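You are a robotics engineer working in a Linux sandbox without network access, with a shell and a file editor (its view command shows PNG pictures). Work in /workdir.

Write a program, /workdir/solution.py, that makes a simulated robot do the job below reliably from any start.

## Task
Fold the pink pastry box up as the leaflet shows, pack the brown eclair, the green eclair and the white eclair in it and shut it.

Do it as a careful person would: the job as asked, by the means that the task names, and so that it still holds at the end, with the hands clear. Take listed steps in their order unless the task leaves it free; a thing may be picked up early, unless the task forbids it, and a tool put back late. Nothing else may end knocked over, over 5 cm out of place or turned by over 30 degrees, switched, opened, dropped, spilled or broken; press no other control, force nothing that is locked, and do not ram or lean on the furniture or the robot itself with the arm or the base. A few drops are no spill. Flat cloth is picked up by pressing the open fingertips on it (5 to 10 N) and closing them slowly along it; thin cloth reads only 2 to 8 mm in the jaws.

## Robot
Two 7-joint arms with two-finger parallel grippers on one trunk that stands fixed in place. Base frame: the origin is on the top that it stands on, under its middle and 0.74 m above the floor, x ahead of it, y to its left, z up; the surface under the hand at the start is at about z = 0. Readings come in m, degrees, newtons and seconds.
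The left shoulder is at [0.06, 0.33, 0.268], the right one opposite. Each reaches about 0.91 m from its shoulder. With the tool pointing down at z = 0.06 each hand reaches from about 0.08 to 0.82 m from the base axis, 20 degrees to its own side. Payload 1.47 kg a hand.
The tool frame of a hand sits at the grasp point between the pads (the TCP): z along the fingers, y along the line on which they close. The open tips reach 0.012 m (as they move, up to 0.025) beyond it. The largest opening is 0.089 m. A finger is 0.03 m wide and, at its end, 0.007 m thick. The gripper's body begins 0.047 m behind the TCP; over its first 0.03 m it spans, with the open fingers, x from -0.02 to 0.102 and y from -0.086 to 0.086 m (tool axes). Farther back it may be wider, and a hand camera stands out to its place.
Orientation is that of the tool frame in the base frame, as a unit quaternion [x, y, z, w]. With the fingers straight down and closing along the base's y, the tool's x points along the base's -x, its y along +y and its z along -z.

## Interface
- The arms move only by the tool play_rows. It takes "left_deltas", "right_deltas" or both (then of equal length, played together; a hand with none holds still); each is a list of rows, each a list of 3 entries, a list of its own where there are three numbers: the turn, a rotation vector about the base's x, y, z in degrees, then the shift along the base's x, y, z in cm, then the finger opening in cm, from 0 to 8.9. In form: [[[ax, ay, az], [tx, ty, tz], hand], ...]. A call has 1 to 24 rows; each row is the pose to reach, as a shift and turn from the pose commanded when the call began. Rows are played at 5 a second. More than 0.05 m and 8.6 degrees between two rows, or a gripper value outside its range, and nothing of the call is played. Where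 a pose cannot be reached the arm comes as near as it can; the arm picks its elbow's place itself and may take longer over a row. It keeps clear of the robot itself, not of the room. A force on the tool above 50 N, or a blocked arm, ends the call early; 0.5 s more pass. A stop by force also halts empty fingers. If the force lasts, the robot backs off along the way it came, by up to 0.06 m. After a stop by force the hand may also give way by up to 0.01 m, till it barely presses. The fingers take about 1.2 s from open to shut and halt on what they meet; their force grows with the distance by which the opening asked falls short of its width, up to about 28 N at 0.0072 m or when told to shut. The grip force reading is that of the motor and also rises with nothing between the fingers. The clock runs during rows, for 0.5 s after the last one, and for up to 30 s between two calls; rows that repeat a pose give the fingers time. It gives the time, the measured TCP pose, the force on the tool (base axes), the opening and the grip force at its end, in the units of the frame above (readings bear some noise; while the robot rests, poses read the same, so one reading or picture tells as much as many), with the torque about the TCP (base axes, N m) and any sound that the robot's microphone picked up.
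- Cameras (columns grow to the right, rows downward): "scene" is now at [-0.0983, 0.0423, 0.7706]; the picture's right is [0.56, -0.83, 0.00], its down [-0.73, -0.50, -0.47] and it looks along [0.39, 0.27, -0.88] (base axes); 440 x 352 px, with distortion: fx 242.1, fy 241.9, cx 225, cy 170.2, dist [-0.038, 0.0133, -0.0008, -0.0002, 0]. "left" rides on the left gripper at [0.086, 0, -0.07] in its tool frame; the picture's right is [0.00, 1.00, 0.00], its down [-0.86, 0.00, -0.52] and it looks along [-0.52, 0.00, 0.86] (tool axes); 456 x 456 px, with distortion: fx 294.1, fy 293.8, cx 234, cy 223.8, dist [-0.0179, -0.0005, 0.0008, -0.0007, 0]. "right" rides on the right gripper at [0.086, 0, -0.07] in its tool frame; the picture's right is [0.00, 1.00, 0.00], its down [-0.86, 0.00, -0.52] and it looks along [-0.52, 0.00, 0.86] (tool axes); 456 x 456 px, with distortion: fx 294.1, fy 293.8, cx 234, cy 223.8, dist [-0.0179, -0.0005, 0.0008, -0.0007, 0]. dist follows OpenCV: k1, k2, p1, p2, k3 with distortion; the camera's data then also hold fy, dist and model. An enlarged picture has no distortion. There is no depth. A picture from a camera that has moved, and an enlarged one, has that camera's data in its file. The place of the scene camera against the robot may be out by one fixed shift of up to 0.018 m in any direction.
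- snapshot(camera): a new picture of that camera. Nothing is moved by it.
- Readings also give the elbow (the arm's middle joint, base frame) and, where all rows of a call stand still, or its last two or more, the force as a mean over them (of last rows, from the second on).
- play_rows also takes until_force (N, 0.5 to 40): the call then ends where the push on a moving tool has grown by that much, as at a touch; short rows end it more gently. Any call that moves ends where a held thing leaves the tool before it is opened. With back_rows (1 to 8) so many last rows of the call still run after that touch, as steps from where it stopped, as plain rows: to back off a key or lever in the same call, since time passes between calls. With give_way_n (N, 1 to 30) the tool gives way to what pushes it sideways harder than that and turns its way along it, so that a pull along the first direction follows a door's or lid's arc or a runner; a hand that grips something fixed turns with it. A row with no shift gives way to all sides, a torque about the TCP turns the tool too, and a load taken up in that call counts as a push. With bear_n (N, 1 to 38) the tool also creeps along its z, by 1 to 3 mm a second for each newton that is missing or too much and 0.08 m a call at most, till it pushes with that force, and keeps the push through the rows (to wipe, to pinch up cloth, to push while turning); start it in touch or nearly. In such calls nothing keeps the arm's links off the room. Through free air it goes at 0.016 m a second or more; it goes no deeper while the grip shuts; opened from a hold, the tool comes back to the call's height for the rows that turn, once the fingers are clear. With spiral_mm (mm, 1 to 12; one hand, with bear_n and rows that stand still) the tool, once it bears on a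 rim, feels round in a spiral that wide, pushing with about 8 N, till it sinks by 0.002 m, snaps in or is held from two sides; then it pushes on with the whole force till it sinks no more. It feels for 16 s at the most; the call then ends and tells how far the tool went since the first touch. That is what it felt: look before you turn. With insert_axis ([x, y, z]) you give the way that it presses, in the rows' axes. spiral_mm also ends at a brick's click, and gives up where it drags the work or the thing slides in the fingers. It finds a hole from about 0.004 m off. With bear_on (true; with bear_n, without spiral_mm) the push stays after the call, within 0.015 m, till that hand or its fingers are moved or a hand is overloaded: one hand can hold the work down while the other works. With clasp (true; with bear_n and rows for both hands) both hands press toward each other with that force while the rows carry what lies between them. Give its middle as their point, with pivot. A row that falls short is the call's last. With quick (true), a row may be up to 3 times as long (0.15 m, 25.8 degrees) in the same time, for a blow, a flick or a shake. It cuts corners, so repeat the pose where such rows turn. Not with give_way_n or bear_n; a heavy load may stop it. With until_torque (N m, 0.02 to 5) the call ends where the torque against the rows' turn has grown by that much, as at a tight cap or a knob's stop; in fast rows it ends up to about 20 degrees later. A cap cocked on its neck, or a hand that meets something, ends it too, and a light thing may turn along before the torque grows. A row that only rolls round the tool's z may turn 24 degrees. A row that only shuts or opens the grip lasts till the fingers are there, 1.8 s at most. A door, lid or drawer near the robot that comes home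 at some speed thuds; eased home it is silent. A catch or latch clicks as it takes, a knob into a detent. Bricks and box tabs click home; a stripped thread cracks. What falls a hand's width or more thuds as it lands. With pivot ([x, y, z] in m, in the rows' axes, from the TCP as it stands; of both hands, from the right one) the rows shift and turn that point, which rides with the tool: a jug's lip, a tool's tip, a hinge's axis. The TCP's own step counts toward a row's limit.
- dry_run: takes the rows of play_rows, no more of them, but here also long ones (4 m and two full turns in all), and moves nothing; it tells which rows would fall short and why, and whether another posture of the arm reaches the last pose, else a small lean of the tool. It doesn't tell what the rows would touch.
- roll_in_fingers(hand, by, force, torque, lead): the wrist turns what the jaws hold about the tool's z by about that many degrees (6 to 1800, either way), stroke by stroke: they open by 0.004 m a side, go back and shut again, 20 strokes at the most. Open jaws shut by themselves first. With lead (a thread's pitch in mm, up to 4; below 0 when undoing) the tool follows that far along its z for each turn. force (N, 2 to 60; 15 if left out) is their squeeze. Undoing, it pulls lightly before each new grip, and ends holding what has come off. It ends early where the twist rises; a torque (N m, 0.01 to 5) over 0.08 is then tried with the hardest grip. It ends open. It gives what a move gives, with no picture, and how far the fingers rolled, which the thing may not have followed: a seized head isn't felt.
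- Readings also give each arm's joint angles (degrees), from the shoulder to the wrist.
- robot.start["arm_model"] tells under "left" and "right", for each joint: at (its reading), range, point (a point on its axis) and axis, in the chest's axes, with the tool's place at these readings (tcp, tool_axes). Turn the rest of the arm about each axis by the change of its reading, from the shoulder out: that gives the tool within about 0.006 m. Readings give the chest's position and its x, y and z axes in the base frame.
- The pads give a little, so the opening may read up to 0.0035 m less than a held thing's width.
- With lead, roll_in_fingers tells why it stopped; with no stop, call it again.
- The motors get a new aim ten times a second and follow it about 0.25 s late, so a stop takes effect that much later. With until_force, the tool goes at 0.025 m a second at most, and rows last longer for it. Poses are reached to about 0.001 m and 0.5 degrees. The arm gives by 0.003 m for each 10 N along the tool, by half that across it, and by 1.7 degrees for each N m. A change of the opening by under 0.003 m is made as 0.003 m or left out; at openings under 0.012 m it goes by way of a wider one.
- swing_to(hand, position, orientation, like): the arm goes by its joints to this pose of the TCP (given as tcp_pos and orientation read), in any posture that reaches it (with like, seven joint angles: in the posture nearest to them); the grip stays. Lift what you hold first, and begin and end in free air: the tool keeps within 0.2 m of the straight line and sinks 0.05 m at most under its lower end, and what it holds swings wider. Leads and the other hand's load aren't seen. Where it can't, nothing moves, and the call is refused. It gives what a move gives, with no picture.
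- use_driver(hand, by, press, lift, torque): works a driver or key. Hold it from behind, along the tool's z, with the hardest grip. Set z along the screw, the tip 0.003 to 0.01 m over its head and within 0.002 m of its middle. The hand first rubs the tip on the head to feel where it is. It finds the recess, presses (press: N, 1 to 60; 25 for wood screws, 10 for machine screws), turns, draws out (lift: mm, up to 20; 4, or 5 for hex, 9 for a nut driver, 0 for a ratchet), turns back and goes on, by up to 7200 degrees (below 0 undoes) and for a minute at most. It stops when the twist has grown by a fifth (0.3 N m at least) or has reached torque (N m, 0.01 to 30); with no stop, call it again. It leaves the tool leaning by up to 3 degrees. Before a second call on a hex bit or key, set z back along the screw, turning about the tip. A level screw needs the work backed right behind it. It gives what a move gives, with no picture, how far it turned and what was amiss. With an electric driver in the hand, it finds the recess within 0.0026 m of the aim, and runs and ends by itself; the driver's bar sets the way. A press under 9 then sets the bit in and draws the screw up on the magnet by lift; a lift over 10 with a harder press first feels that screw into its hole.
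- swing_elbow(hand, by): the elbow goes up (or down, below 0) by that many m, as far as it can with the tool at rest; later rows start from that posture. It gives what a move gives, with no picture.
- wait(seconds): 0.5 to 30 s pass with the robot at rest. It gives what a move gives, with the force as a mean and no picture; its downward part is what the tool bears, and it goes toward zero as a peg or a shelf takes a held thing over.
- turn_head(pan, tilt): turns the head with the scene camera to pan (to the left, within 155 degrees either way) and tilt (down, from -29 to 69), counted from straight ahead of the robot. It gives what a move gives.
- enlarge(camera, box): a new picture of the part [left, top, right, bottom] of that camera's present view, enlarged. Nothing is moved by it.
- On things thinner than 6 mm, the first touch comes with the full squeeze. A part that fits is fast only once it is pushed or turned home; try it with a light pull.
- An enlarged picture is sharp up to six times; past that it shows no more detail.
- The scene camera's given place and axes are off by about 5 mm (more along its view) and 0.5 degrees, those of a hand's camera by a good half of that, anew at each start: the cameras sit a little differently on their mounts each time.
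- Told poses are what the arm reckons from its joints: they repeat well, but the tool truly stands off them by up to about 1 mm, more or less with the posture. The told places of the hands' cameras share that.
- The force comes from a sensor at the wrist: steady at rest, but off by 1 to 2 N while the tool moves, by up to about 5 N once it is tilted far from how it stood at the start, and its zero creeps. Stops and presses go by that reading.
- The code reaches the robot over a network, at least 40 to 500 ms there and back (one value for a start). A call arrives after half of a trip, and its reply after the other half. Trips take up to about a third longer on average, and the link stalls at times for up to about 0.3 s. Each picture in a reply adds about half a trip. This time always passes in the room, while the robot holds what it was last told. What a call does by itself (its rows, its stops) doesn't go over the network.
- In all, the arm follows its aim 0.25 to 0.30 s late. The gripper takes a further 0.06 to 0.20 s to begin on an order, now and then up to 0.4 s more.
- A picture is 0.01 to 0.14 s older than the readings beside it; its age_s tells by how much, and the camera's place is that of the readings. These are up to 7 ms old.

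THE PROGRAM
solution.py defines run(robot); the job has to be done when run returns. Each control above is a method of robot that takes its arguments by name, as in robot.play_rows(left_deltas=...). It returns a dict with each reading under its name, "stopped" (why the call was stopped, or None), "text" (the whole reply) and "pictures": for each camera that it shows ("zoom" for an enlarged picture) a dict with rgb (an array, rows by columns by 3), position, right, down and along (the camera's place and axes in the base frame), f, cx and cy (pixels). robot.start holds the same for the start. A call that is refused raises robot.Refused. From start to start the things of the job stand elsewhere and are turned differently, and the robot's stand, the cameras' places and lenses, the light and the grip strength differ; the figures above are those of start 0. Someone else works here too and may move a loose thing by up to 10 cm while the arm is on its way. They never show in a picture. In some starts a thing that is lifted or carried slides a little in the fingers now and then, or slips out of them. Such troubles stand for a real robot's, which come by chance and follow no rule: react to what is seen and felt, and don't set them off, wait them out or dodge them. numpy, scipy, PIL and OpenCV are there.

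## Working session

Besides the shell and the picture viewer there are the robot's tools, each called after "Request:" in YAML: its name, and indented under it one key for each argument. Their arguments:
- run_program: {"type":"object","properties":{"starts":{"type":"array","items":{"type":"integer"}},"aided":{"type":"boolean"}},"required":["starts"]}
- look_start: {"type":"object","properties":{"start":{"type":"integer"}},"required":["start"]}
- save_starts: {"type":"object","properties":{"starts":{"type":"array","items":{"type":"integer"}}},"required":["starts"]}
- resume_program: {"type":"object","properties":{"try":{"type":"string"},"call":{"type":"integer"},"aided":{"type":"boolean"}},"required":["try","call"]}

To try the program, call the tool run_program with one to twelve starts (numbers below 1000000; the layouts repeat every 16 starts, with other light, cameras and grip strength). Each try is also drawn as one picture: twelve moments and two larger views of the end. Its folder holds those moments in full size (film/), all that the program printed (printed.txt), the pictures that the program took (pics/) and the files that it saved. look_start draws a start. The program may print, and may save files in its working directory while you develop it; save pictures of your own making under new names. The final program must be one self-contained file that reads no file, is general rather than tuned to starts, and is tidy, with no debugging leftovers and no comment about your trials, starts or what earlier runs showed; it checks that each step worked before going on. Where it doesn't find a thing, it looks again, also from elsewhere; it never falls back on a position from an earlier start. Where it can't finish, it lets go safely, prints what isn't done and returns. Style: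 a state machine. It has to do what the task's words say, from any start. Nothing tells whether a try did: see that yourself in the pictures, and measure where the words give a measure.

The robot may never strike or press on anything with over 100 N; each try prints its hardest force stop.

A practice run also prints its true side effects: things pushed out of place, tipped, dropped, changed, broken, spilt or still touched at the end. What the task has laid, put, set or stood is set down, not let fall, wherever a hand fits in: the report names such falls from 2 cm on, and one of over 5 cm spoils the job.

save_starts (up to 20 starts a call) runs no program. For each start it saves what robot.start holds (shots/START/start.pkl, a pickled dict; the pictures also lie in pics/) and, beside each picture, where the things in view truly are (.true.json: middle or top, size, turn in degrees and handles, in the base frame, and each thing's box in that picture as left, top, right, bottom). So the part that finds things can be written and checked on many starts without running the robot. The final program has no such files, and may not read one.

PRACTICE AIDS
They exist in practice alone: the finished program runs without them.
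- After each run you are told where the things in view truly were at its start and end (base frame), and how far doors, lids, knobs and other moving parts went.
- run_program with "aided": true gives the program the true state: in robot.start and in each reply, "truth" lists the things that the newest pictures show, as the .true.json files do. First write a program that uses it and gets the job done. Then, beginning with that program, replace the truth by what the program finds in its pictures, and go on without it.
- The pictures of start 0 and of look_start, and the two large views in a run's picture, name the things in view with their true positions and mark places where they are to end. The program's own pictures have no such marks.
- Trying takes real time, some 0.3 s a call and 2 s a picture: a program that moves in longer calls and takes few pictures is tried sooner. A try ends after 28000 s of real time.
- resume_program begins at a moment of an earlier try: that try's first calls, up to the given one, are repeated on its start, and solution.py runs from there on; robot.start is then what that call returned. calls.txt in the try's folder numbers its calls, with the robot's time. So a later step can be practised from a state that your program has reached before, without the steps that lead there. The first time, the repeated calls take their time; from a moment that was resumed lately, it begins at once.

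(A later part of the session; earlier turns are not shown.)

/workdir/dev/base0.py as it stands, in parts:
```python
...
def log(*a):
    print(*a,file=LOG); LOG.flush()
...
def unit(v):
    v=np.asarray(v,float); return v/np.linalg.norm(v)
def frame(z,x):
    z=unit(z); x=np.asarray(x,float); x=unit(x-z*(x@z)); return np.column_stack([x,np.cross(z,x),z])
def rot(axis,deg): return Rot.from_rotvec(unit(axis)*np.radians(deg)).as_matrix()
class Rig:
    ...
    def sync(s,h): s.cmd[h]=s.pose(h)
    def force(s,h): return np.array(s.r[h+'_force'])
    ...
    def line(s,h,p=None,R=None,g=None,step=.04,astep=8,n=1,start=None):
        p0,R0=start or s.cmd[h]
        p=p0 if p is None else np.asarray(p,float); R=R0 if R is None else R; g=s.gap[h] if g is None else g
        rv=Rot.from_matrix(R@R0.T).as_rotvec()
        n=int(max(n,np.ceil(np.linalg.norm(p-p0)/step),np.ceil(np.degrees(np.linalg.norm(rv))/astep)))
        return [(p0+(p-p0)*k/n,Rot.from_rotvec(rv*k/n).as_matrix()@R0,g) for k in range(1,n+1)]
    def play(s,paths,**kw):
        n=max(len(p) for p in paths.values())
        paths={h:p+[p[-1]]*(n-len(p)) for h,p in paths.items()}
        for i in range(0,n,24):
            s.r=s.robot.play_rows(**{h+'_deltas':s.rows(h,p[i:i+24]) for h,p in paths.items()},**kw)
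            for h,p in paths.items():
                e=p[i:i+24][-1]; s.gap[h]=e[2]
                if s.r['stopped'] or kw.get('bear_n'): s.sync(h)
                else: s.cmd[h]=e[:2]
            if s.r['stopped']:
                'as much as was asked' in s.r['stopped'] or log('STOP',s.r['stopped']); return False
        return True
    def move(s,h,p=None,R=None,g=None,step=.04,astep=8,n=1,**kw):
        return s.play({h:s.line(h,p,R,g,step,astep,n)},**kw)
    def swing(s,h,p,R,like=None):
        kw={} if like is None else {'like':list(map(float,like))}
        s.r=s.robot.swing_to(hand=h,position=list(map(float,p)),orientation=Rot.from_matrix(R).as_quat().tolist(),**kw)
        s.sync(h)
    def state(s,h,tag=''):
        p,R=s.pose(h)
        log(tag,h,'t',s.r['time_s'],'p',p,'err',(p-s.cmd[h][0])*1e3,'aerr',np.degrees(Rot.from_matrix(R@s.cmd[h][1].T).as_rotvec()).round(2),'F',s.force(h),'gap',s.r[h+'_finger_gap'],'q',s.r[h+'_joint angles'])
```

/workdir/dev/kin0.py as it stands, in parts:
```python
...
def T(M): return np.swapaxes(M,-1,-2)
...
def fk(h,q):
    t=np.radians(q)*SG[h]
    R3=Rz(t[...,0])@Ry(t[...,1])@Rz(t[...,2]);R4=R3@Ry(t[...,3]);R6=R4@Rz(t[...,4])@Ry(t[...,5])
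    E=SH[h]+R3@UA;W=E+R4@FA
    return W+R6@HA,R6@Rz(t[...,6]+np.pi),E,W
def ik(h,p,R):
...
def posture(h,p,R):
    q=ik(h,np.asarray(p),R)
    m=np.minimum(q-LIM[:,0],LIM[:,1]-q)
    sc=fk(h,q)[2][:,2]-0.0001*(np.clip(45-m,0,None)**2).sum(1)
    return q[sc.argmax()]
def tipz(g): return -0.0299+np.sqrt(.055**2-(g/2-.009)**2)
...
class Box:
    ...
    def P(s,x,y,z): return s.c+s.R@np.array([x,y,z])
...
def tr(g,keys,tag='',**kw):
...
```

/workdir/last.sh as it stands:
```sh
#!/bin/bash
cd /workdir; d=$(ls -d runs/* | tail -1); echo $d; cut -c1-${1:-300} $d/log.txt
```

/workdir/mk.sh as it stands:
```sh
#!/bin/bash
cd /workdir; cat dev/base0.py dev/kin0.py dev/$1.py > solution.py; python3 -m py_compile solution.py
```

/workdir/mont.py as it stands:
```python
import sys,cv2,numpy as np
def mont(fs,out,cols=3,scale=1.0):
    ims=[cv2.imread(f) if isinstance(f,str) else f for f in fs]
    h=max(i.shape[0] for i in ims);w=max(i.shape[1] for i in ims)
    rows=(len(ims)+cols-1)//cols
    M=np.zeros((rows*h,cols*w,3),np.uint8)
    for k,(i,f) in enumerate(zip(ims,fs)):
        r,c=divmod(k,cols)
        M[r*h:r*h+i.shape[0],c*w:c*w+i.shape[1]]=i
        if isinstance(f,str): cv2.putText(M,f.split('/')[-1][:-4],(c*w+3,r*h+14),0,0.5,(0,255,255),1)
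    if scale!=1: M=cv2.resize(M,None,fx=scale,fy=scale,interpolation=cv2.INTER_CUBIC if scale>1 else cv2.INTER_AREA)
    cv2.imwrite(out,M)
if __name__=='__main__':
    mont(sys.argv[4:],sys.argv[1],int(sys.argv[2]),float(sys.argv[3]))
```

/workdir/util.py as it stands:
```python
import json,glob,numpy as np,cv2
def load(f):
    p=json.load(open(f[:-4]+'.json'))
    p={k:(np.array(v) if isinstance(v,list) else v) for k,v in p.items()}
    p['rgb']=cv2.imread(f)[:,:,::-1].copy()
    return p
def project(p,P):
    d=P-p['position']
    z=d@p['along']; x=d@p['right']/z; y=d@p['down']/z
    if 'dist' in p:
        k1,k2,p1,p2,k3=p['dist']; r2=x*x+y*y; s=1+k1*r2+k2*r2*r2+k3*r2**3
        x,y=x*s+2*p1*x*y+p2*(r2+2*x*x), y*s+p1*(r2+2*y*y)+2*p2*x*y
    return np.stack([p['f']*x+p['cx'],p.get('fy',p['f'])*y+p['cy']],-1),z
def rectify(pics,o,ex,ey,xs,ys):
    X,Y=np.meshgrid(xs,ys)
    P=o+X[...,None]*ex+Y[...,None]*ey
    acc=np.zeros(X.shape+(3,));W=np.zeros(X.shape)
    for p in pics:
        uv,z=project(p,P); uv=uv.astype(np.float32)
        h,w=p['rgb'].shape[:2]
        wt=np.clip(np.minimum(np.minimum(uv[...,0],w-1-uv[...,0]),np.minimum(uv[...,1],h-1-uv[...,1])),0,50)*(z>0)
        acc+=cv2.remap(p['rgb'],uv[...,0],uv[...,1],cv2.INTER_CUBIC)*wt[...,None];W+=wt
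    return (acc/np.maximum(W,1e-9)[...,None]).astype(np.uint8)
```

```bash
cd /workdir; cat > dev/e5.py <<'E'
def press(g,h,P,R,gap,N,swing=True):
    c=[R@[x,y,tipz(gap)] for x in(-.015,.015) for y in(-gap/2-.005,gap/2+.005)]
    p=P-R@[0,0,tipz(gap)];p[2]=P[2]-min(k[2] for k in c)
    if swing: g.swing(h,p+[0,0,.12],R,posture(h,p,R))
    g.move(h,p+[0,0,.006],R,g=gap,n=8)
    f0=g.force(h)
    g.move(h,p-[0,0,.005],step=.001,until_force=2)
    if N: g.move(h,n=4,bear_n=N,bear_on=True,insert_axis=[0,0,-1])
    return f0,g.cmd[h][0][2]-p[2]
def run(robot):
    g=Rig(robot); B=Box([.2043,-.1293],-19.7)
    robot.turn_head(pan=-15,tilt=62)
    Z=[170,90,290,190]
    press(g,'left',B.P(-.04,.04,.003),frame(B.D(0,0,-1),B.D(-1,1,0)),.03,30);g.state('left')
    first=True
    for ax,a in(('x',0),('x',-15),('y',-5),('y',-15),('y',-30)):
        R=frame([0,0,-1],B.D(1,0,0))@rot(np.eye(3)['xyz'.index(ax)],a)
        f0,_=press(g,'right',B.P(.10,-.05,.003),R,0,0,first);first=False
        p=g.cmd['right'][0]
        g.move('right',p-[0,0,.003]);
        for d in(.008,.016,.008,0):
            g.move('right',p-[0,0,.003]+B.D(0,d,0),step=.002);f=B.R.T@(g.force('right')-f0);log(ax,a,d,f,round(f[1]/f[2],2))
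        g.move('right',p+[0,0,.03])
    o=tr(g,'','box');B=Box(o['box'][0],-19.7)
    gap=.03;y=-.035
    RR=frame([0,0,-1],B.D(1,0,0)); off=RR@[-.015,0,tipz(gap)]
    g.move('right',B.P(.15,y,.06),RR)
    f0,dz=press(g,'right',B.P(.15,y,0),RR,gap,0,False)
    at=lambda x,z:B.P(x,y,z+dz)-off
    g.move('right',at(.135,.0002),RR)
    g.move('right',at(.120,.0002),step=.001,until_force=2)
    xe=(B.R.T@(g.cmd['right'][0]+off-B.c))[0];log('edge',xe,dz)
    L=.051;x0=xe-L
    for d in(.002,.004,.006,.008):
        g.move('right',at(xe-d,.0002));g.state('right')
    for a0,a1 in((0,2),(2,4),(4,8),(8,16),(16,30),(30,60)):
        D=lambda a:d*np.interp(a,np.radians([10,40]),[1,.3])
        g.play({'right':[(at(x0+L*np.cos(a)-D(a),.0002+L*np.sin(a)),RR,gap) for a in np.radians(np.linspace(a0,a1,6))]});tr(g,'',a1,box=Z)
    g.move('right',at(x0+.06,.03),step=.005)
    g.move('right',at(x0+.06,.01),step=.01)
    r=.035
    def pol(a,d=.0015):
        a=np.radians(a);return at(x0+r*np.cos(a)+d*np.sin(a),.0015+r*np.sin(a)-d*np.cos(a))
    g.move('right',pol(90),step=.005)
    for a in(140,155,165,175):
        g.play({'right':[(pol(t),RR,gap) for t in np.linspace(90,a,12)]});tr(g,'',a,box=Z)
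        g.play({'right':[(pol(t),RR,gap) for t in np.linspace(a,65,12)]});tr(g,'','rel',box=Z)
    robot.turn_head(pan=0,tilt=-20)
E
./mk.sh e5
```

```text
(no output)
```

Request:
run_program:
  starts: [1]
  aided: true

```text
start 1: the program ran to its end; ended at 156 s after 88 calls; force stops 0; side effects: sus box is still touched; picture: runs/010_start1/film.png
truly, at the start (base frame, m): pink pastry box middle [0.204, -0.129, 0.002], turned -20.0 degrees; eclair middle [0.161, -0.476, 0.017], turned -180.0 degrees; pink pastry box inside top [0.205, -0.128, 0.003], turned -20.0 degrees; eclair middle [0.095, -0.48, 0.017], turned -177.0 degrees; eclair middle [0.029, -0.484, 0.017], turned -174.0 degrees; pink pastry box right back ear middle [0.332, -0.075, 0.002], turned to 0.0 degrees (shut 90.0, open 0.0); pink pastry box right lid wing middle [0.354, 0.016, 0.002], turned to 0.0 degrees (shut 90.0, open 0.0); pink pastry box right side middle [0.301, -0.164, 0.002], turned to -0.0 degrees (shut 90.0, open 0.0); pink pastry box lid middle [0.267, 0.044, 0.002], turned to 0.0 degrees (shut 90.0, open 0.0); pink pastry box back wall middle [0.236, -0.04, 0.002], turned to -0.0 degrees (shut 90.0, open 0.0); pink pastry box lid flap middle [0.296, 0.124, 0.002], turned to 0.0 degrees (shut 90.0, open 0.0); pink pastry box right front ear middle [0.268, -0.253, 0.002], turned to -0.0 degrees (shut 90.0, open 0.0); eclair tray middle [0.095, -0.48, 0.005], turned -177.0 degrees; pink pastry box left lid wing middle [0.182, 0.078, 0.002], turned to 0.0 degrees (shut 90.0, open 0.0); pink pastry box front wall middle [0.172, -0.219, 0.002], turned to -0.0 degrees (shut 90.0, open 0.0); pink pastry box left back ear middle [0.14, -0.006, 0.002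], turned to 0.0 degrees (shut 90.0, open 0.0)
truly, at the end (base frame, m): pink pastry box middle [0.206, -0.135, 0.002], turned -20.0 degrees; pink pastry box back wall middle [0.238, -0.045, 0.002], turned to 0.2 degrees (shut 90.0, open 0.0); pink pastry box left side middle [0.11, -0.1, 0.002], turned to 0.3 degrees (shut 90.0, open 0.0); pink pastry box right front ear middle [0.27, -0.258, 0.002], turned to -0.0 degrees (shut 90.0, open 0.0); pink pastry box left back ear middle [0.142, -0.011, 0.002], turned to 0.3 degrees (shut 90.0, open 0.0); pink pastry box right side middle [0.302, -0.169, 0.002], turned to 0.1 degrees (shut 90.0, open 0.0); pink pastry box front wall middle [0.174, -0.224, 0.002], turned to -0.0 degrees (shut 90.0, open 0.0); pink pastry box wall top middle [0.164, -0.251, 0.002], turned to -0.0 degrees (shut 90.0, open 0.0); pink pastry box left front ear middle [0.078, -0.19, 0.002], turned to -0.0 degrees (shut 90.0, open 0.0); pink pastry box lid middle [0.268, 0.039, 0.002], turned to -0.2 degrees (shut 90.0, open 0.0); pink pastry box right back ear middle [0.334, -0.08, 0.002], turned to 0.3 degrees (shut 90.0, open 0.0); pink pastry box inner wall middle [0.155, -0.278, 0.002], turned to -0.0 degrees (shut 90.0, open 0.0); pink pastry box left lid wing middle [0.183, 0.073, 0.002], turned to 0.0 degrees (shut 90.0, open 0.0); pink pastry box right lid wing middle [0.355, 0.011, 0.002], turned to -0.0 degrees (shut 90.0, open 0.0); pink pastry box lid flap middle [0.296, 0.119, 0.002], turned to -0.0 degrees (shut 90.0, open 0.0)
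truly, parts that move: pink pastry box right back ear turns from 90 (shut) to 0 (open) degrees: 0 at the start, 0 to 0.3 on the way, 0.3 at the end; pink pastry box right lid wing turns from 90 (shut) to 0 (open) degrees: 0 at the start, 0 to 0 on the way, -0 at the end; pink pastry box right side turns from 90 (shut) to 0 (open) degrees: -0 at the start, -0 to 0.1 on the way, 0.1 at the end; pink pastry box lid turns from 90 (shut) to 0 (open) degrees: 0 at the start, -0.2 to 0 on the way, -0.2 at the end; pink pastry box back wall turns from 90 (shut) to 0 (open) degrees: -0 at the start, -0 to 0.2 on the way, 0.2 at the end; pink pastry box lid flap turns from 90 (shut) to 0 (open) degrees: 0 at the start, 0 to 0 on the way, -0 at the end; pink pastry box right front ear turns from 90 (shut) to 0 (open) degrees: -0 at the start, -0 to -0 on the way, -0 at the end; pink pastry box left lid wing turns from 90 (shut) to 0 (open) degrees: 0 at the start, 0 to 0 on the way, 0 at the end
solution.py:138: RuntimeWarning: divide by zero encountered in scalar divide
  g.move('right',p-[0,0,.003]+B.D(0,d,0),step=.002);f=B.R.T@(g.force('right')-f0);log(ax,a,d,f,round(f[1]/f[2],2))
```

```bash
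cd /workdir; ./last.sh 150
```

```text
runs/010_start1
 left t 11.5 p [ 0.1798 -0.08    0.027 ] err [0. 0. 0.] aerr [0. 0. 0.] F [-2.8 11.  30.6] gap 0.0318 q [16.2, 25.8, 55.4, 135.6, -39.3, 35.5, -142.8]
x 0 0.008 [-0.1905 -5.6977  9.8   ] -0.58
x 0 0.016 [ 0.1187 -5.3746 10.    ] -0.54
x 0 0.008 [-0.6022  4.3517  7.9   ] 0.55
x 0 0 [-0.7707  4.8224  8.4   ] 0.57
x -15 0.008 [-0.222   0.0267 -0.2   ] -0.13
x -15 0.016 [-0.3499  0.0872 -0.1   ] -0.87
x -15 0.008 [-0.3162 -0.007  -0.2   ] 0.03
x -15 0 [-0.3092 -0.3231 -0.3   ] 1.08
y -5 0.008 [ 0.1279 -0.0604  0.3   ] -0.2
y -5 0.016 [ 0.0337 -0.0941  0.    ] -inf
y -5 0.008 [-0.1883 -0.0674 -0.1   ] 0.67
y -5 0 [-0.0604 -0.1279 -0.2   ] 0.64
y -15 0.008 [-0.2557  0.1209  0.1   ] 1.21
y -15 0.016 [-0.1209 -0.2557 -0.1   ] 2.56
y -15 0.008 [-0.1616  0.1546 -0.2   ] -0.77
y -15 0 [ 0.1139  0.5719 -0.2   ] -2.86
y -30 0.008 [-0.2824 -0.1011  0.2   ] -0.51
y -30 0.016 [-0.1279  0.0604  0.    ] inf
y -30 0.008 [-0.1348  0.3766  0.1   ] 3.77
y -30 0 [-0.222   0.0267 -0.1   ] -0.27
box {'box': ([0.206, -0.134, 0.002], -20.0, 0)} FL [-1.4  4.6 28.7] FR [0.  0.4 0.1]
edge 0.11999999999999993 -0.005000000000000001
 right t 100.9 p [ 0.3126 -0.2299  0.0373] err [ -6.8172 -18.1149  17.3283] aerr [ 7.07 -2.86  0.32] F [-0.1  0.2  0. ] gap 0.0301 q [-50.4, 22.4, 78.
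 right t 101.9 p [ 0.3115 -0.2298  0.0375] err [ -6.0343 -18.6891  17.5283] aerr [ 7.07 -2.86  0.32] F [ 0.1  0.  -0.1] gap 0.0301 q [-50.6, 22.2, 79.
 right t 102.9 p [ 0.31   -0.2285  0.0373] err [ -5.6514 -18.0632  17.3283] aerr [ 7.07 -2.86  0.32] F [0.  0.2 0. ] gap 0.0301 q [-50.4, 22.0, 79.4, 
 right t 103.8 p [ 0.3078 -0.2278  0.0375] err [ -5.9684 -18.0374  17.5283] aerr [ 7.07 -2.86  0.32] F [0.  0.1 0.2] gap 0.0301 q [-50.8, 21.7, 80.0, 
2 {'box': ([0.206, -0.134, 0.002], -20.0, 0)} FL [-1.1  3.9 28.2] FR [0.  0.2 0.1]
4 {'box': ([0.206, -0.134, 0.002], -20.0, 0)} FL [-1.1  3.6 28. ] FR [ 0.1  0.1 -0.1]
8 {'box': ([0.206, -0.134, 0.002], -20.0, 0)} FL [-1.1  3.7 28.1] FR [-0.2  0.4  0.1]
16 {'box': ([0.206, -0.134, 0.002], -20.0, 0)} FL [-1.   3.5 28. ] FR [ 0.   0.2 -0.1]
30 {'box': ([0.206, -0.134, 0.002], -20.0, 0)} FL [-1.   3.5 28. ] FR [0.  0.1 0.1]
60 {'box': ([0.206, -0.134, 0.002], -20.0, 0)} FL [-1.7  4.1 30.6] FR [ 0.2  0.  -0.1]
140 {'box': ([0.206, -0.134, 0.002], -20.0, 0)} FL [-1.5  3.7 30.3] FR [0.1 0.2 0.2]
rel {'box': ([0.206, -0.134, 0.002], -20.0, 0)} FL [-1.5  3.5 30.4] FR [-0.1  0.   0.1]
155 {'box': ([0.206, -0.134, 0.002], -20.0, 0)} FL [  4.6 -11.4  30.3] FR [0.  0.1 0.2]
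rel {'box': ([0.206, -0.134, 0.002], -20.0, 0)} FL [-1.6  3.7 30.2] FR [0.  0.2 0. ]
165 {'box': ([0.206, -0.134, 0.002], -20.0, 0)} FL [-1.3  3.6 30.1] FR [ 0.  -0.3  0.3]
rel {'box': ([0.206, -0.134, 0.002], -20.0, 0)} FL [-1.3  3.5 30.1] FR [0.2 0.1 0.1]
175 {'box': ([0.206, -0.134, 0.002], -20.0, 0)} FL [-1.4  3.4 30.2] FR [0.  0.1 0.3]
rel {'box': ([0.206, -0.134, 0.002], -20.0, 0)} FL [-1.4  3.3 30. ] FR [-0.2  0.2  0. ]
```

```bash
cd /workdir; python3 - <<'E'
s=open('dev/base0.py').read()
s=s.replace("""                else: s.cmd[h]=e[:2]
""","""                elif any('short' in k and k.startswith(h) for k in s.r): s.sync(h)
                else: s.cmd[h]=e[:2]
            for k,v in s.r.items():
                if k not in s.robot.start and 'joints allow' not in k: log('  NOTE',k,':',v)
""")
open('dev/base0.py','w').write(s)
s=open('dev/e5.py').read()
a=s.index("    first=True");b=s.index("    o=tr(g,'','box')")
s=s[:a]+s[b:]
s=s.replace("    g.move('right',B.P(.15,y,.06),RR)\n","").replace("RR,gap,0,False","RR,gap,0").replace(".03,30)",".03,20)").replace(".0002)","-.0003)")
s=s.replace("    robot.turn_head(pan=0,tilt=-20)","    g.move('right',B.P(.06,0,.1));g.move('right',B.P(0,0,.1));g.state('right');g.state('left');robot.turn_head(pan=0,tilt=-20)")
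open('dev/e5.py','w').write(s)
E
./mk.sh e5
```

```text
(no output)
```

Request:
run_program:
  starts: [1]
  aided: true

```text
start 1: the program ran to its end; ended at 84 s after 49 calls; force stops 0; side effects: sus box is still touched; picture: runs/011_start1/film.png
truly, at the start (base frame, m): pink pastry box middle [0.204, -0.129, 0.002], turned -20.0 degrees; eclair middle [0.161, -0.476, 0.017], turned -180.0 degrees; pink pastry box inside top [0.205, -0.128, 0.003], turned -20.0 degrees; eclair middle [0.095, -0.48, 0.017], turned -177.0 degrees; eclair middle [0.029, -0.484, 0.017], turned -174.0 degrees; pink pastry box right back ear middle [0.332, -0.075, 0.002], turned to 0.0 degrees (shut 90.0, open 0.0); pink pastry box right lid wing middle [0.354, 0.016, 0.002], turned to 0.0 degrees (shut 90.0, open 0.0); pink pastry box right side middle [0.301, -0.164, 0.002], turned to -0.0 degrees (shut 90.0, open 0.0); pink pastry box lid middle [0.267, 0.044, 0.002], turned to 0.0 degrees (shut 90.0, open 0.0); pink pastry box back wall middle [0.236, -0.04, 0.002], turned to -0.0 degrees (shut 90.0, open 0.0); pink pastry box lid flap middle [0.296, 0.124, 0.002], turned to 0.0 degrees (shut 90.0, open 0.0); pink pastry box right front ear middle [0.268, -0.253, 0.002], turned to -0.0 degrees (shut 90.0, open 0.0); eclair tray middle [0.095, -0.48, 0.005], turned -177.0 degrees; pink pastry box left lid wing middle [0.182, 0.078, 0.002], turned to 0.0 degrees (shut 90.0, open 0.0); pink pastry box front wall middle [0.172, -0.219, 0.002], turned to -0.0 degrees (shut 90.0, open 0.0); pink pastry box left back ear middle [0.14, -0.006, 0.002], turned to 0.0 degrees (shut 90.0, open 0.0)
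truly, at the end (base frame, m): pink pastry box middle [0.203, -0.133, 0.002], turned -20.0 degrees; pink pastry box inside top [0.204, -0.131, 0.003], turned -20.0 degrees; pink pastry box back wall middle [0.236, -0.044, 0.002], turned to 0.1 degrees (shut 90.0, open 0.0); pink pastry box left side middle [0.107, -0.097, 0.002], turned to 0.2 degrees (shut 90.0, open 0.0); pink pastry box right side middle [0.299, -0.168, 0.004], turned to 5.0 degrees (shut 90.0, open 0.0); pink pastry box front wall middle [0.17, -0.222, 0.002], turned to -0.0 degrees (shut 90.0, open 0.0); pink pastry box right back ear middle [0.331, -0.08, 0.004], turned to 0.1 degrees (shut 90.0, open 0.0); pink pastry box left front ear middle [0.074, -0.186, 0.002], turned to -0.0 degrees (shut 90.0, open 0.0); pink pastry box right front ear middle [0.265, -0.257, 0.004], turned to -0.0 degrees (shut 90.0, open 0.0); pink pastry box lid middle [0.267, 0.04, 0.002], turned to -0.1 degrees (shut 90.0, open 0.0); pink pastry box left lid wing middle [0.183, 0.075, 0.002], turned to 0.0 degrees (shut 90.0, open 0.0); pink pastry box wall top middle [0.16, -0.249, 0.002], turned to -0.0 degrees (shut 90.0, open 0.0); pink pastry box inner wall middle [0.15, -0.275, 0.002], turned to -0.0 degrees (shut 90.0, open 0.0); pink pastry box right lid wing middle [0.354, 0.011, 0.002], turned to -0.0 degrees (shut 90.0, open 0.0); pink pastry box lid flap middle [0.297, 0.12, 0.002], turned to -0.0 degrees (shut 90.0, open 0.0); leaflet middle [-0.13, -0.284, 0.133], turned 89.0 degrees
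truly, parts that move: pink pastry box right back ear turns from 90 (shut) to 0 (open) degrees: 0 at the start, 0 to 0.1 on the way, 0.1 at the end; pink pastry box right lid wing turns from 90 (shut) to 0 (open) degrees: 0 at the start, 0 to 0 on the way, -0 at the end; pink pastry box right side turns from 90 (shut) to 0 (open) degrees: -0 at the start, -0 to 15.5 on the way, 5 at the end; pink pastry box lid turns from 90 (shut) to 0 (open) degrees: 0 at the start, -0.1 to 0 on the way, -0.1 at the end; pink pastry box back wall turns from 90 (shut) to 0 (open) degrees: -0 at the start, -0 to 0.1 on the way, 0.1 at the end; pink pastry box lid flap turns from 90 (shut) to 0 (open) degrees: 0 at the start, 0 to 0 on the way, -0 at the end; pink pastry box right front ear turns from 90 (shut) to 0 (open) degrees: -0 at the start, -0 to -0 on the way, -0 at the end; pink pastry box left lid wing turns from 90 (shut) to 0 (open) degrees: 0 at the start, 0 to 0 on the way, 0 at the end
```

```bash
cd /workdir; ./last.sh 250
```

```text
runs/011_start1
  NOTE stopped in row 9 (left hand) : the force on the tool changed by as much as was asked; the commanded pose now lies on the row's line, as far along as the tool got
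  NOTE left_mean force : [-1.85, 6.58, 18.18]
  NOTE left_still pressing with : 20
  NOTE right_mean force : [-0.09, 0.01, 0.03]
 left t 11.3 p [ 0.1802 -0.0792  0.0274] err [0. 0. 0.] aerr [0. 0. 0.] F [-2.1  6.8 18.9] gap 0.0304 q [15.4, 25.9, 55.8, 135.8, -38.6, 35.4, -143.4]
box {'box': ([0.205, -0.13, 0.002], -20.0, 0)} FL [-2.1  6.8 18.9] FR [-0.2 -0.1 -0.1]
  NOTE left_still pressing with : 20
  NOTE left_still pressing with : 20
  NOTE stopped in row 9 (right hand) : the force on the tool changed by as much as was asked; the commanded pose now lies on the row's line, as far along as the tool got
  NOTE left_still pressing with : 20
  NOTE left_still pressing with : 20
  NOTE stopped in row 10 (right hand) : the force on the tool changed by as much as was asked; the commanded pose now lies on the row's line, as far along as the tool got
edge 0.12778944225486435 0.00042825226865341945
  NOTE left_still pressing with : 20
 right t 26.3 p [ 0.3277 -0.2107  0.0249] err [ 1.9492 -0.2891  0.    ] aerr [ 0.07 -0.25  0.  ] F [ 3.4 -1.7  2.1] gap 0.0297 q [-25.2, 27.6, 61.9, 138.6, 135.7, -36.0, -88.0]
  NOTE left_still pressing with : 20
 right t 27.3 p [ 0.3274 -0.2106  0.025 ] err [ 3.5322 -0.8633  0.1   ] aerr [-0.01 -0.7  -0.11] F [ 6.9 -3.7  2. ] gap 0.0297 q [-24.9, 27.0, 61.8, 139.1, 135.5, -35.5, -87.4]
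  NOTE left_still pressing with : 20
 right t 28.2 p [ 0.3261 -0.2112  0.0252] err [ 4.1151 -2.1375  0.3   ] aerr [-0.18 -1.02 -0.13] F [ 9.3 -6.   1. ] gap 0.0297 q [-24.8, 26.5, 61.8, 139.5, 135.5, -35.2, -87.0]
  NOTE left_still pressing with : 20
 right t 29.2 p [ 0.3249 -0.2114  0.0253] err [ 4.798  -3.0116  0.4   ] aerr [-0.31 -1.11 -0.24] F [10.6 -7.7  0.7] gap 0.0297 q [-24.7, 26.1, 61.9, 139.8, 135.6, -34.9, -86.6]
  NOTE left_still pressing with : 20
2 {'box': ([0.203, -0.131, 0.002], -20.0, 0), 'rs': 2.9} FL [-2.9  5.8 21. ] FR [ 9.3 -5.5 -0.4]
  NOTE left_still pressing with : 20
4 {'box': ([0.203, -0.131, 0.002], -20.0, 0), 'rs': 4.3} FL [-3.1  5.8 21. ] FR [ 8.9 -5.3 -0.4]
  NOTE left_still pressing with : 20
8 {'box': ([0.202, -0.132, 0.002], -21.0, 0), 'rs': 8.2} FL [-3.2  5.8 20.9] FR [ 9.2 -5.6 -0.8]
  NOTE left_still pressing with : 20
16 {'box': ([0.202, -0.132, 0.002], -21.0, 0), 'rs': 15.5} FL [-3.4  5.8 21. ] FR [ 7.3 -5.9 -1.7]
  NOTE left_still pressing with : 20
30 {'box': ([0.202, -0.132, 0.002], -21.0, 0), 'rs': 5.0} FL [-3.3  5.7 20.8] FR [-0.3  0.1  0. ]
  NOTE left_still pressing with : 20
60 {'box': ([0.202, -0.132, 0.002], -21.0, 0), 'rs': 5.0} FL [-3.1  5.1 20.5] FR [-0.1 -0.1  0.2]
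  NOTE left_still pressing with : 20
  NOTE left_still pressing with : 20
  NOTE left_still pressing with : 20
  NOTE left_still pressing with : 20
140 {'box': ([0.203, -0.132, 0.002], -20.0, 0), 'rs': 5.0} FL [-2.9  4.2 19.8] FR [0.  0.  0.3]
  NOTE left_still pressing with : 20
rel {'box': ([0.203, -0.132, 0.002], -20.0, 0), 'rs': 5.0} FL [-2.7  4.1 19.8] FR [-0.1 -0.1  0.1]
  NOTE left_still pressing with : 20
155 {'box': ([0.203, -0.132, 0.002], -20.0, 0), 'rs': 5.0} FL [-1.3  2.3 20.2] FR [-0.1  0.2  0.1]
  NOTE left_still pressing with : 20
  NOTE the right forearm leant on something, up to 5 N : 
rel {'box': ([0.203, -0.132, 0.002], -20.0, 0), 'rs': 5.0} FL [-2.8  3.7 19.3] FR [-0.4  0.   0.1]
  NOTE left_still pressing with : 20
165 {'box': ([0.203, -0.132, 0.002], -20.0, 0), 'rs': 5.0} FL [-2.7  3.5 19.2] FR [0.  0.1 0.1]
  NOTE left_still pressing with : 20
rel {'box': ([0.203, -0.133, 0.002], -20.0, 0), 'rs': 5.0} FL [-2.6  3.4 19.3] FR [0.  0.2 0.1]
  NOTE left_still pressing with : 20
  NOTE right hand out of reach, approached as far as the arm can : row 12 (row 12: the arm would meet the other arm; short by 0.006 m and 0.0 degrees)
175 {'box': ([0.203, -0.133, 0.002], -20.0, 0), 'rs': 5.0} FL [-2.6  3.2 19.3] FR [-0.2  0.3  0.1]
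  NOTE left_still pressing with : 20
rel {'box': ([0.203, -0.133, 0.002], -20.0, 0), 'rs': 5.0} FL [-2.5  3.  18.9] FR [-0.2  0.1  0.2]
  NOTE left_still pressing with : 20
  NOTE left_still pressing with : 20
  NOTE right hand out of reach, approached as far as the arm can : row 1 (row 1: the arm would meet the other arm; short by 0.015 m and 0.0 degrees)
  NOTE the right forearm leant on something, up to 11 N : 
 right t 81.9 p [ 0.2486 -0.1455  0.1054] err [ 43.6 -15.5   5.4] aerr [ 0.15 -0.49  0.  ] F [-0.2  0.   0.2] gap 0.0297 q [-34.4, 3.1, 81.1, 138.6, 175.0, -40.7, -109.8]
 left t 81.9 p [ 0.1797 -0.0811  0.0274] err [-0.5 -1.9  0. ] aerr [-0.41 -0.01 -0.16] F [-2.2  1.6 19.9] gap 0.0308 q [15.6, 26.1, 55.7, 135.7, -38.9, 35.1, -143.3]
```

```bash
cd /workdir; python3 - <<'E'
s=open('dev/base0.py').read()
s=s.replace("any('short' in k and k.startswith(h) for k in s.r)","any('out of reach' in k and k.startswith(h) for k in s.r)")
s=s.replace("'joints allow' not in k:","not any(w in k for w in('joints allow','still pressing','mean force','stopped in row')):")
open('dev/base0.py','w').write(s)
E
cat > dev/e6.py <<'E'
import pickle
def goq(g,h,q):
    p,R,_,_=fk(h,np.array(q,float)); g.swing(h,p,R,q); log('like',np.round(q,1),'got',g.r[h+'_joint angles'],g.r['time_s'])
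def run(robot):
    g=Rig(robot); shots=[]
    def snap(c):
        r=robot.snapshot(camera=c); shots.append((r['pictures'][c],g.r['left_joint angles'],g.r['right_joint angles']))
    def look(h,eye,at):
        al=unit(np.array(at)-eye); C=frame(al,[0,0,1]); R=C@rot([0,1,0],31); p=eye-R@[.086,0,-.07]
        g.swing(h,p,R,posture(h,p,R)); snap(h)
    goq(g,'left',[0,0,0,90,0,90,90])
    look('right',np.array([.30,-.25,.42]),[.28,.33,.4])
    goq(g,'left',[30,0,0,90,0,90,90])
    look('right',np.array([.72,-.05,.42]),[.06,.33,.4])
    robot.turn_head(pan=45,tilt=45);snap('scene')
    goq(g,'left',[-90,0,0,90,0,90,90])
    look('right',np.array([.12,-.12,.45]),[.06,.33,.4])
    look('right',np.array([.5,0,.35]),[-.1,0,.35])
    goq(g,'left',[0,0,0,90,0,90,90])
    goq(g,'right',[0,0,0,90,0,90,-90])
    look('left',np.array([.2,.45,.4]),[0,0,.4])
    rng=np.random.default_rng(0);data=[]
    for h in('left','right'):
      for k in range(8):
        q=np.array([0,10,0,110,0,50,0])+rng.uniform(-1,1,7)*[20,25,30,25,60,40,150]
        try: goq(g,h,q)
        except robot.Refused as e: log(e);continue
        for j in range(4):
            q0=g.r[h+'_joint angles'];p,R=g.cmd[h]
            p1=p+rng.uniform(-.06,.06,3);p1[2]=max(p1[2],.12)
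            path=g.line(h,p1,rot(rng.normal(size=3),20)@R,n=[3,24,8,8][j]) if j<3 else g.line(h,n=12)
            g.play({h:path});data.append((h,q0,path,g.r[h+'_joint angles']))
      goq(g,h,[0,0,0,90,0,90,0])
    pickle.dump((shots,data),open('d.pkl','wb'))
E
./mk.sh e6
```

```text
(no output)
```

Request:
run_program:
  starts: [5]
  aided: true

```text
start 5: the program crashed; ended at 5 s after 2 calls; force stops 0; side effects: none; picture: runs/012_start5/film.png
truly, at the start (base frame, m): pink pastry box middle [0.147, -0.176, 0.002], turned 0.0 degrees; eclair middle [0.056, -0.6, 0.017], turned 48.0 degrees; pink pastry box inside top [0.147, -0.174, 0.003], turned 0.0 degrees; eclair middle [0.098, -0.549, 0.017], turned 51.0 degrees; eclair middle [0.139, -0.498, 0.017], turned 54.0 degrees; eclair tray middle [0.098, -0.549, 0.005], turned 51.0 degrees; pink pastry box right back ear middle [0.248, -0.081, 0.002], turned to 0.0 degrees (shut 90.0, open 0.0); pink pastry box right lid wing middle [0.237, 0.012, 0.002], turned to 0.0 degrees (shut 90.0, open 0.0); pink pastry box right side middle [0.249, -0.175, 0.002], turned to -0.0 degrees (shut 90.0, open 0.0)
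truly, at the end (base frame, m): pink pastry box middle [0.147, -0.176, 0.002], turned 0.0 degrees; eclair middle [0.056, -0.6, 0.017], turned 48.0 degrees; pink pastry box inside top [0.147, -0.174, 0.003], turned 0.0 degrees; eclair middle [0.098, -0.549, 0.017], turned 51.0 degrees; eclair middle [0.139, -0.498, 0.017], turned 54.0 degrees; eclair tray middle [0.098, -0.549, 0.005], turned 51.0 degrees
truly, parts that move: pink pastry box right back ear turns from 90 (shut) to 0 (open) degrees: 0 at the start, 0 to 0 on the way, 0 at the end; pink pastry box right lid wing turns from 90 (shut) to 0 (open) degrees: 0 at the start, 0 to 0 on the way, 0 at the end; pink pastry box right side turns from 90 (shut) to 0 (open) degrees: -0 at the start, -0 to -0 on the way, -0 at the end
Traceback (most recent call last):
  File "solution.py", line 131, in run
    look('right',np.array([.30,-.25,.42]),[.28,.33,.4])
    ~~~~^^^^^^^^^^^^^^^^^^^^^^^^^^^^^^^^^^^^^^^^^^^^^^^
  File "solution.py", line 129, in look
    g.swing(h,p,R,posture(h,p,R)); snap(h)
    ~~~~~~~^^^^^^^^^^^^^^^^^^^^^^
  File "solution.py", line 49, in swing
    s.r=s.robot.swing_to(hand=h,position=list(map(float,p)),orientation=Rot.from_matrix(R).as_quat().tolist(),**kw)
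        ~~~~~~~~~~~~~~~~^^^^^^^^^^^^^^^^^^^^^^^^^^^^^^^^^^^^^^^^^^^^^^^^^^^^^^^^^^^^^^^^^^^^^^^^^^^^^^^^^^^^^^^^^^^
Refused: it found no way there; nothing moved
```

```bash
cd /workdir; ./last.sh 200
```

```text
runs/012_start5
like [ 0  0  0 90  0 90 90] got [14.5, -0.1, -14.6, 90.1, 0.1, 90.0, 89.9] 5.2
```

```bash
cd /workdir; python3 - <<'E'
s=open('dev/e6.py').read()
s=s.replace("""    p,R,_,_=fk(h,np.array(q,float)); g.swing(h,p,R,q); log('like',np.round(q,1),'got',g.r[h+'_joint angles'],g.r['time_s'])
""","""    q=np.array(q,float);q0=np.array(g.r[h+'_joint angles']);n=int(abs(q-q0).max()/50)+1
    for k in range(1,n+1):
        w=q0+(q-q0)*k/n;p,R,_,_=fk(h,w)
        try: g.swing(h,p,R,w)
        except g.robot.Refused as e: log(e)
    log('like',np.round(q),'err',(g.r[h+'_joint angles']-q).round(),g.r['time_s'])
""")
s=s.replace("g.swing(h,p,R,posture(h,p,R)); snap(h)","Q=ik(h,p,R);Q=Q[abs(Q[:,1])<60];goq(g,h,Q[np.linalg.norm(Q-g.r[h+'_joint angles'],axis=1).argmin()]); snap(h)")
open('dev/e6.py','w').write(s)
E
./mk.sh e6
```

```text
(no output)
```

Request:
run_program:
  starts: [5]
  aided: true

```text
start 5: the program crashed; ended at 12 s after 10 calls; force stops 2, the hardest at 50 N; side effects: none; picture: runs/013_start5/film.png
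truly, at the start (base frame, m): pink pastry box middle [0.147, -0.176, 0.002], turned 0.0 degrees; eclair middle [0.056, -0.6, 0.017], turned 48.0 degrees; pink pastry box inside top [0.147, -0.174, 0.003], turned 0.0 degrees; eclair middle [0.098, -0.549, 0.017], turned 51.0 degrees; eclair middle [0.139, -0.498, 0.017], turned 54.0 degrees; eclair tray middle [0.098, -0.549, 0.005], turned 51.0 degrees; pink pastry box right back ear middle [0.248, -0.081, 0.002], turned to 0.0 degrees (shut 90.0, open 0.0); pink pastry box right lid wing middle [0.237, 0.012, 0.002], turned to 0.0 degrees (shut 90.0, open 0.0); pink pastry box right side middle [0.249, -0.175, 0.002], turned to -0.0 degrees (shut 90.0, open 0.0)
truly, at the end (base frame, m): pink pastry box middle [0.147, -0.176, 0.002], turned 0.0 degrees; eclair middle [0.056, -0.6, 0.017], turned 48.0 degrees; pink pastry box inside top [0.147, -0.174, 0.003], turned 0.0 degrees; eclair middle [0.098, -0.549, 0.017], turned 51.0 degrees; eclair middle [0.139, -0.498, 0.017], turned 54.0 degrees; eclair tray middle [0.098, -0.549, 0.005], turned 51.0 degrees
truly, parts that move: pink pastry box right back ear turns from 90 (shut) to 0 (open) degrees: 0 at the start, 0 to 0 on the way, 0 at the end; pink pastry box right lid wing turns from 90 (shut) to 0 (open) degrees: 0 at the start, 0 to 0 on the way, 0 at the end; pink pastry box right side turns from 90 (shut) to 0 (open) degrees: -0 at the start, -0 to -0 on the way, -0 at the end
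Traceback (most recent call last):
  File "solution.py", line 138, in run
    look('right',np.array([.72,-.05,.42]),[.06,.33,.4])
    ~~~~^^^^^^^^^^^^^^^^^^^^^^^^^^^^^^^^^^^^^^^^^^^^^^^
  File "solution.py", line 134, in look
    Q=ik(h,p,R);Q=Q[abs(Q[:,1])<60];goq(g,h,Q[np.linalg.norm(Q-g.r[h+'_joint angles'],axis=1).argmin()]); snap(h)
                                              ~~~~~~~~~~~~~~~~~~~~~~~~~~~~~~~~~~~~~~~~~~~~~~~~~~~~~~^^
ValueError: attempt to get argmin of an empty sequence
```

```bash
cd /workdir; ./last.sh 200
```

```text
runs/013_start5
like [ 0.  0.  0. 90.  0. 90. 90.] err [ 14.  -0. -14.   0.  -0.  -0.   0.] 8.5
it found no way there; nothing moved
like [ -74.   57.   68.  154. -109.  -70.   14.] err [ -9. -66. -64. -31.  98. 131.  69.] 10.8
like [30.  0.  0. 90.  0. 90. 90.] err [-1.  0.  2.  0. -0. -0.  0.] 12.2
```

```bash
cd /workdir; python3 - <<'E'
s=open('dev/e6.py').read()
a=s.index("        al=unit(np.array(at)");b=s.index("    goq(g,'left',[0,0,0,90,0,90,90])")
s=s[:a]+"""        al=unit(np.array(at)-eye);Q=[]
        for a in range(0,360,20):
            R=frame(al,[0,0,1])@rot([0,0,1],a)@rot([0,1,0],31); Q.append(ik(h,eye-R@[.086,0,-.07],R))
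        Q=np.vstack(Q);Q=Q[abs(Q[:,1])<70]
        if len(Q): goq(g,h,Q[np.linalg.norm(Q-g.r[h+'_joint angles'],axis=1).argmin()]); snap(h)
    goq(g,'right',[0,-15,0,119,0,76,91])
"""+s[b:]
s=s.replace("[.72,-.05,.42]","[.55,-.1,.42]").replace("[30,0,0,90,0,90,90]","[40,-30,0,90,0,90,90]")
open('dev/e6.py','w').write(s)
E
./mk.sh e6
```

```text
(no output)
```

Request:
run_program:
  starts: [5]
  aided: true

```text
start 5: the program ran to its end; ended at 324 s after 147 calls; force stops 0; side effects: none; picture: runs/014_start5/film.png
truly, at the start (base frame, m): pink pastry box middle [0.147, -0.176, 0.002], turned 0.0 degrees; eclair middle [0.056, -0.6, 0.017], turned 48.0 degrees; pink pastry box inside top [0.147, -0.174, 0.003], turned 0.0 degrees; eclair middle [0.098, -0.549, 0.017], turned 51.0 degrees; eclair middle [0.139, -0.498, 0.017], turned 54.0 degrees; eclair tray middle [0.098, -0.549, 0.005], turned 51.0 degrees; pink pastry box right back ear middle [0.248, -0.081, 0.002], turned to 0.0 degrees (shut 90.0, open 0.0); pink pastry box right lid wing middle [0.237, 0.012, 0.002], turned to 0.0 degrees (shut 90.0, open 0.0); pink pastry box right side middle [0.249, -0.175, 0.002], turned to -0.0 degrees (shut 90.0, open 0.0)
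truly, at the end (base frame, m): pink pastry box middle [0.147, -0.176, 0.002], turned 0.0 degrees; eclair middle [0.056, -0.6, 0.017], turned 48.0 degrees; pink pastry box inside top [0.147, -0.174, 0.003], turned 0.0 degrees; eclair middle [0.098, -0.549, 0.017], turned 51.0 degrees; eclair middle [0.139, -0.498, 0.017], turned 54.0 degrees
truly, parts that move: pink pastry box right back ear turns from 90 (shut) to 0 (open) degrees: 0 at the start, 0 to 0 on the way, 0 at the end; pink pastry box right lid wing turns from 90 (shut) to 0 (open) degrees: 0 at the start, 0 to 0 on the way, 0 at the end; pink pastry box right side turns from 90 (shut) to 0 (open) degrees: -0 at the start, -0 to -0 on the way, -0 at the end; door turns from 0 (shut) to 100 (open) degrees: 0 at the start, 0 to 0 on the way, 0 at the end; pink pastry box right front ear turns from 90 (shut) to 0 (open) degrees: -0 at the start, -0 to -0 on the way, -0 at the end; pink pastry box inner wall turns from 90 (shut) to 0 (open) degrees: 0 at the start, 0 to 0 on the way, 0 at the end; pink pastry box wall top turns from 90 (shut) to 0 (open) degrees: -0 at the start, -0 to -0 on the way, -0 at the end; pink pastry box front wall turns from 90 (shut) to 0 (open) degrees: -0 at the start, -0 to -0 on the way, -0 at the end
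```

```bash
cd /workdir; ./last.sh 200
```

```text
runs/014_start5
like [  0. -15.   0. 119.   0.  76.  91.] err [-0. -0.  0.  0.  0.  0. -0.] 4.0
like [ 0.  0.  0. 90.  0. 90. 90.] err [ 14.  -0. -14.   0.  -0.  -0.   0.] 12.4
like [ 12. -35. -12. 129.  51.  98. 104.] err [-0.  0.  0. -0. -0. -0. -0.] 15.7
like [ 40. -30.   0.  90.   0.  90.  90.] err [-3.  0.  1.  0.  1.  0. -1.] 17.9
like [  8.  15.   3.  78.  55. 110.  50.] err [-0. -0.  0.  0. -0. -0. -0.] 20.6
like [-90.   0.   0.  90.   0.  90.  90.] err [ 8.  0. -8.  0.  0. -0.  0.] 28.9
like [  5. -62.  15. 137.  70. 101. 124.] err [ 1.  0. -0.  0. -1. -1.  0.] 32.0
like [ -0.  31.  28.  73.  40. 122.  16.] err [ 0.  0. -0. -0.  0.  0. -0.] 36.8
like [ 0.  0.  0. 90.  0. 90. 90.] err [-30.   0.  30.   0.  -0.   0.   0.] 41.2
like [  0.   0.   0.  90.   0.  90. -90.] err [-6.  0.  6. -0.  0.  0.  0.] 45.6
like [-39.  -8.  11. 121.  15. 151.  94.] err [-1. -0.  1. -0. -0.  0. -0.] 49.1
like [  5.  -2. -28.  86.  38.  83.  32.] err [-23.   1.  22.  -1.   1.   1.  -0.] 52.1
like [  7.  18.  11. 104. -44.  68.   8.] err [-2.  0.  2. -0. -1.  0.  0.] 70.9
like [  -2.   25.  -16.   88.  -11.   26. -123.] err [-0. -0.  0. -0. -0.  0.  0.] 88.7
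  NOTE left hand out of reach, approached as far as the arm can : row 5 (row 5: the arm is stretched; short by 0.006 m and 1.0 degrees)
like [   8.   32.  -23.  121.   51.   87. -146.] err [-3. -0.  3. -0. -1. -1.  1.] 104.1
like [ 10.  11.  26.  88.  41.  15. -47.] err [ 0.  0. -0. -0.  1.  0. -1.] 120.8
like [ 14.  -8.  -6. 130. -55.  76. -25.] err [ 1. -0. -1.  0. -0.  0.  0.] 138.0
like [ -6.  35. -11.  94.  46.  75.  50.] err [-0.  0.  1. -0. -1.  0.  1.] 155.9
like [ 19.  14. -11.  94.  21.  26.  23.] err [-1.  0.  1. -0. -1.  0.  1.] 171.2
like [ 0.  0.  0. 90.  0. 90.  0.] err [ 10.  -0. -10.   0.   0.  -0.   0.] 187.1
like [   7.    1.   13.  108.    1.   73. -122.] err [-3. -0.  3.  0. -0. -0.  0.] 188.5
like [ 15. -11.  13. 124.  36.  36.  89.] err [-3. -0.  3.  0.  1.  0. -0.] 208.4
like [ 15.  20. -12. 123.   8.  18. -33.] err [-1. -0.  1.  0. -1. -0.  0.] 226.5
like [  4.  -9.  14.  99. -37.  79.  19.] err [-2. -0.  2.  0.  1. -0. -1.] 241.3
like [  9.  17.   7.  89. -30.  56. -32.] err [-0.  0.  1. -0. -0.  0.  0.] 256.0
like [ -4.  -3.  15. 117.  27.  17. -44.] err [-2. -0.  2.  0.  1. -0. -0.] 270.6
like [ -4.  -5.  26.  90. -59.  36. 147.] err [-1. -0.  1. -0. -0. -0.  0.] 291.4
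like [ 10. -10.   7. 106.  14.  66.  26.] err [-1. -0.  1.  0.  0. -0. -0.] 308.7
like [ 0.  0.  0. 90.  0. 90.  0.] err [ 2.  0. -2. -0.  0.  0. -0.] 324.2
```

```bash
cd /workdir; cat dev/base0.py dev/kin0.py > /tmp/lib0.py; cat > /tmp/t.py <<'E'
from lib0 import *
import pickle
shots,data=pickle.load(open('/workdir/runs/014_start5/d.pkl','rb'))
def jac(h,q):
    p,R,_,_=fk(h,q);P,Q,_,_=fk(h,q+np.eye(7)*1e-3)
    return np.vstack([(P-p).T,Rot.from_matrix(Q@R.T).as_rotvec().T])/np.radians(1e-3),p,R
def follow(h,q,path):
    q=np.array(q,float)
    for pt,Rt,_ in path:
        for i in range(3):
            J,p,R=jac(h,q);e=np.r_[pt-p,Rot.from_matrix(Rt@R.T).as_rotvec()]
            q=q+np.degrees(J.T@np.linalg.solve(J@J.T+1e-5*np.eye(6),e))
    return q
for i,(h,q0,path,q1) in enumerate(data):
    q=follow(h,q0,path)
    e=abs(q1-q).max()
    if e>1.5: print(i,h[0],len(path),np.round(q1).astype(int),(q1-q).round().astype(int),((fk(h,np.array(q1))[2]-fk(h,q)[2])*1e3).round().astype(int))
E
cd /tmp; python3 t.py
cat > /tmp/ov.py <<'E'
from lib0 import *
import pickle,cv2,sys
sys.path.insert(0,'/workdir')
from util import project
from mont import mont
shots,data=pickle.load(open('/workdir/runs/014_start5/d.pkl','rb'))
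ims=[]
for p,ql,qr in shots:
    im=cv2.resize(p['rgb'][:,:,::-1],None,fx=1.35,fy=1.35,interpolation=cv2.INTER_CUBIC)
    ims.append(im)
mont(ims,'/workdir/view/m.png',3)
E
python3 ov.py
```

```text
0 l 3 [-27  37  -3  22  54 119  35] [ 1 -3 -1  6  0 -2 -2] [-9 -7 13]
1 l 24 [-34   0  -2  90  61  96  13] [-17   0  17   0   0   0   0] [-1  1  0]
10 l 8 [   3   56  -29   27  -27   81 -116] [  0  -8  15   5 -19  -5  13] [-12  -9  30]
16 l 3 [  -3    3   35   95   95   15 -112] [ 2  0 -2  0 -1  0  1] [-1 -1  0]
36 r 3 [ 10 -23  25 143  25  12  98] [ 1  0 -1  0 -2  0  2] [ 1 -3  0]
41 r 24 [-43  16  50 128  71   4 -84] [ 5 -2 -5  0  2  1 -1] [-1 10  2]
53 r 24 [  77   25  -69  109  175   18 -145] [ 68  15 -72  -1 -20  -3  42] [-21 106 -22]
54 r 8 [ 80  88 -96  95 175  12 -88] [  0  33 -15  -4 -33  -8  66] [   9   48 -146]
56 r 3 [-52 -26  57 114 -30 -11 139] [-38 -14  29  11  63 -17 -48] [-18  79 -20]
57 r 24 [-86 -24  87  97 -17 -16 147] [ 0  0  1  0  1  0 -2] [ 1 -1  0]
62 r 8 [  8  42   6  22  14 127  15] [ 2  4 -5 -7  3  4  0] [ 12   5 -16]
63 r 12 [  8  42   6  22  14 127  15] [  6   2 -19  -5  13   3  -4] [  7   8 -10]
```

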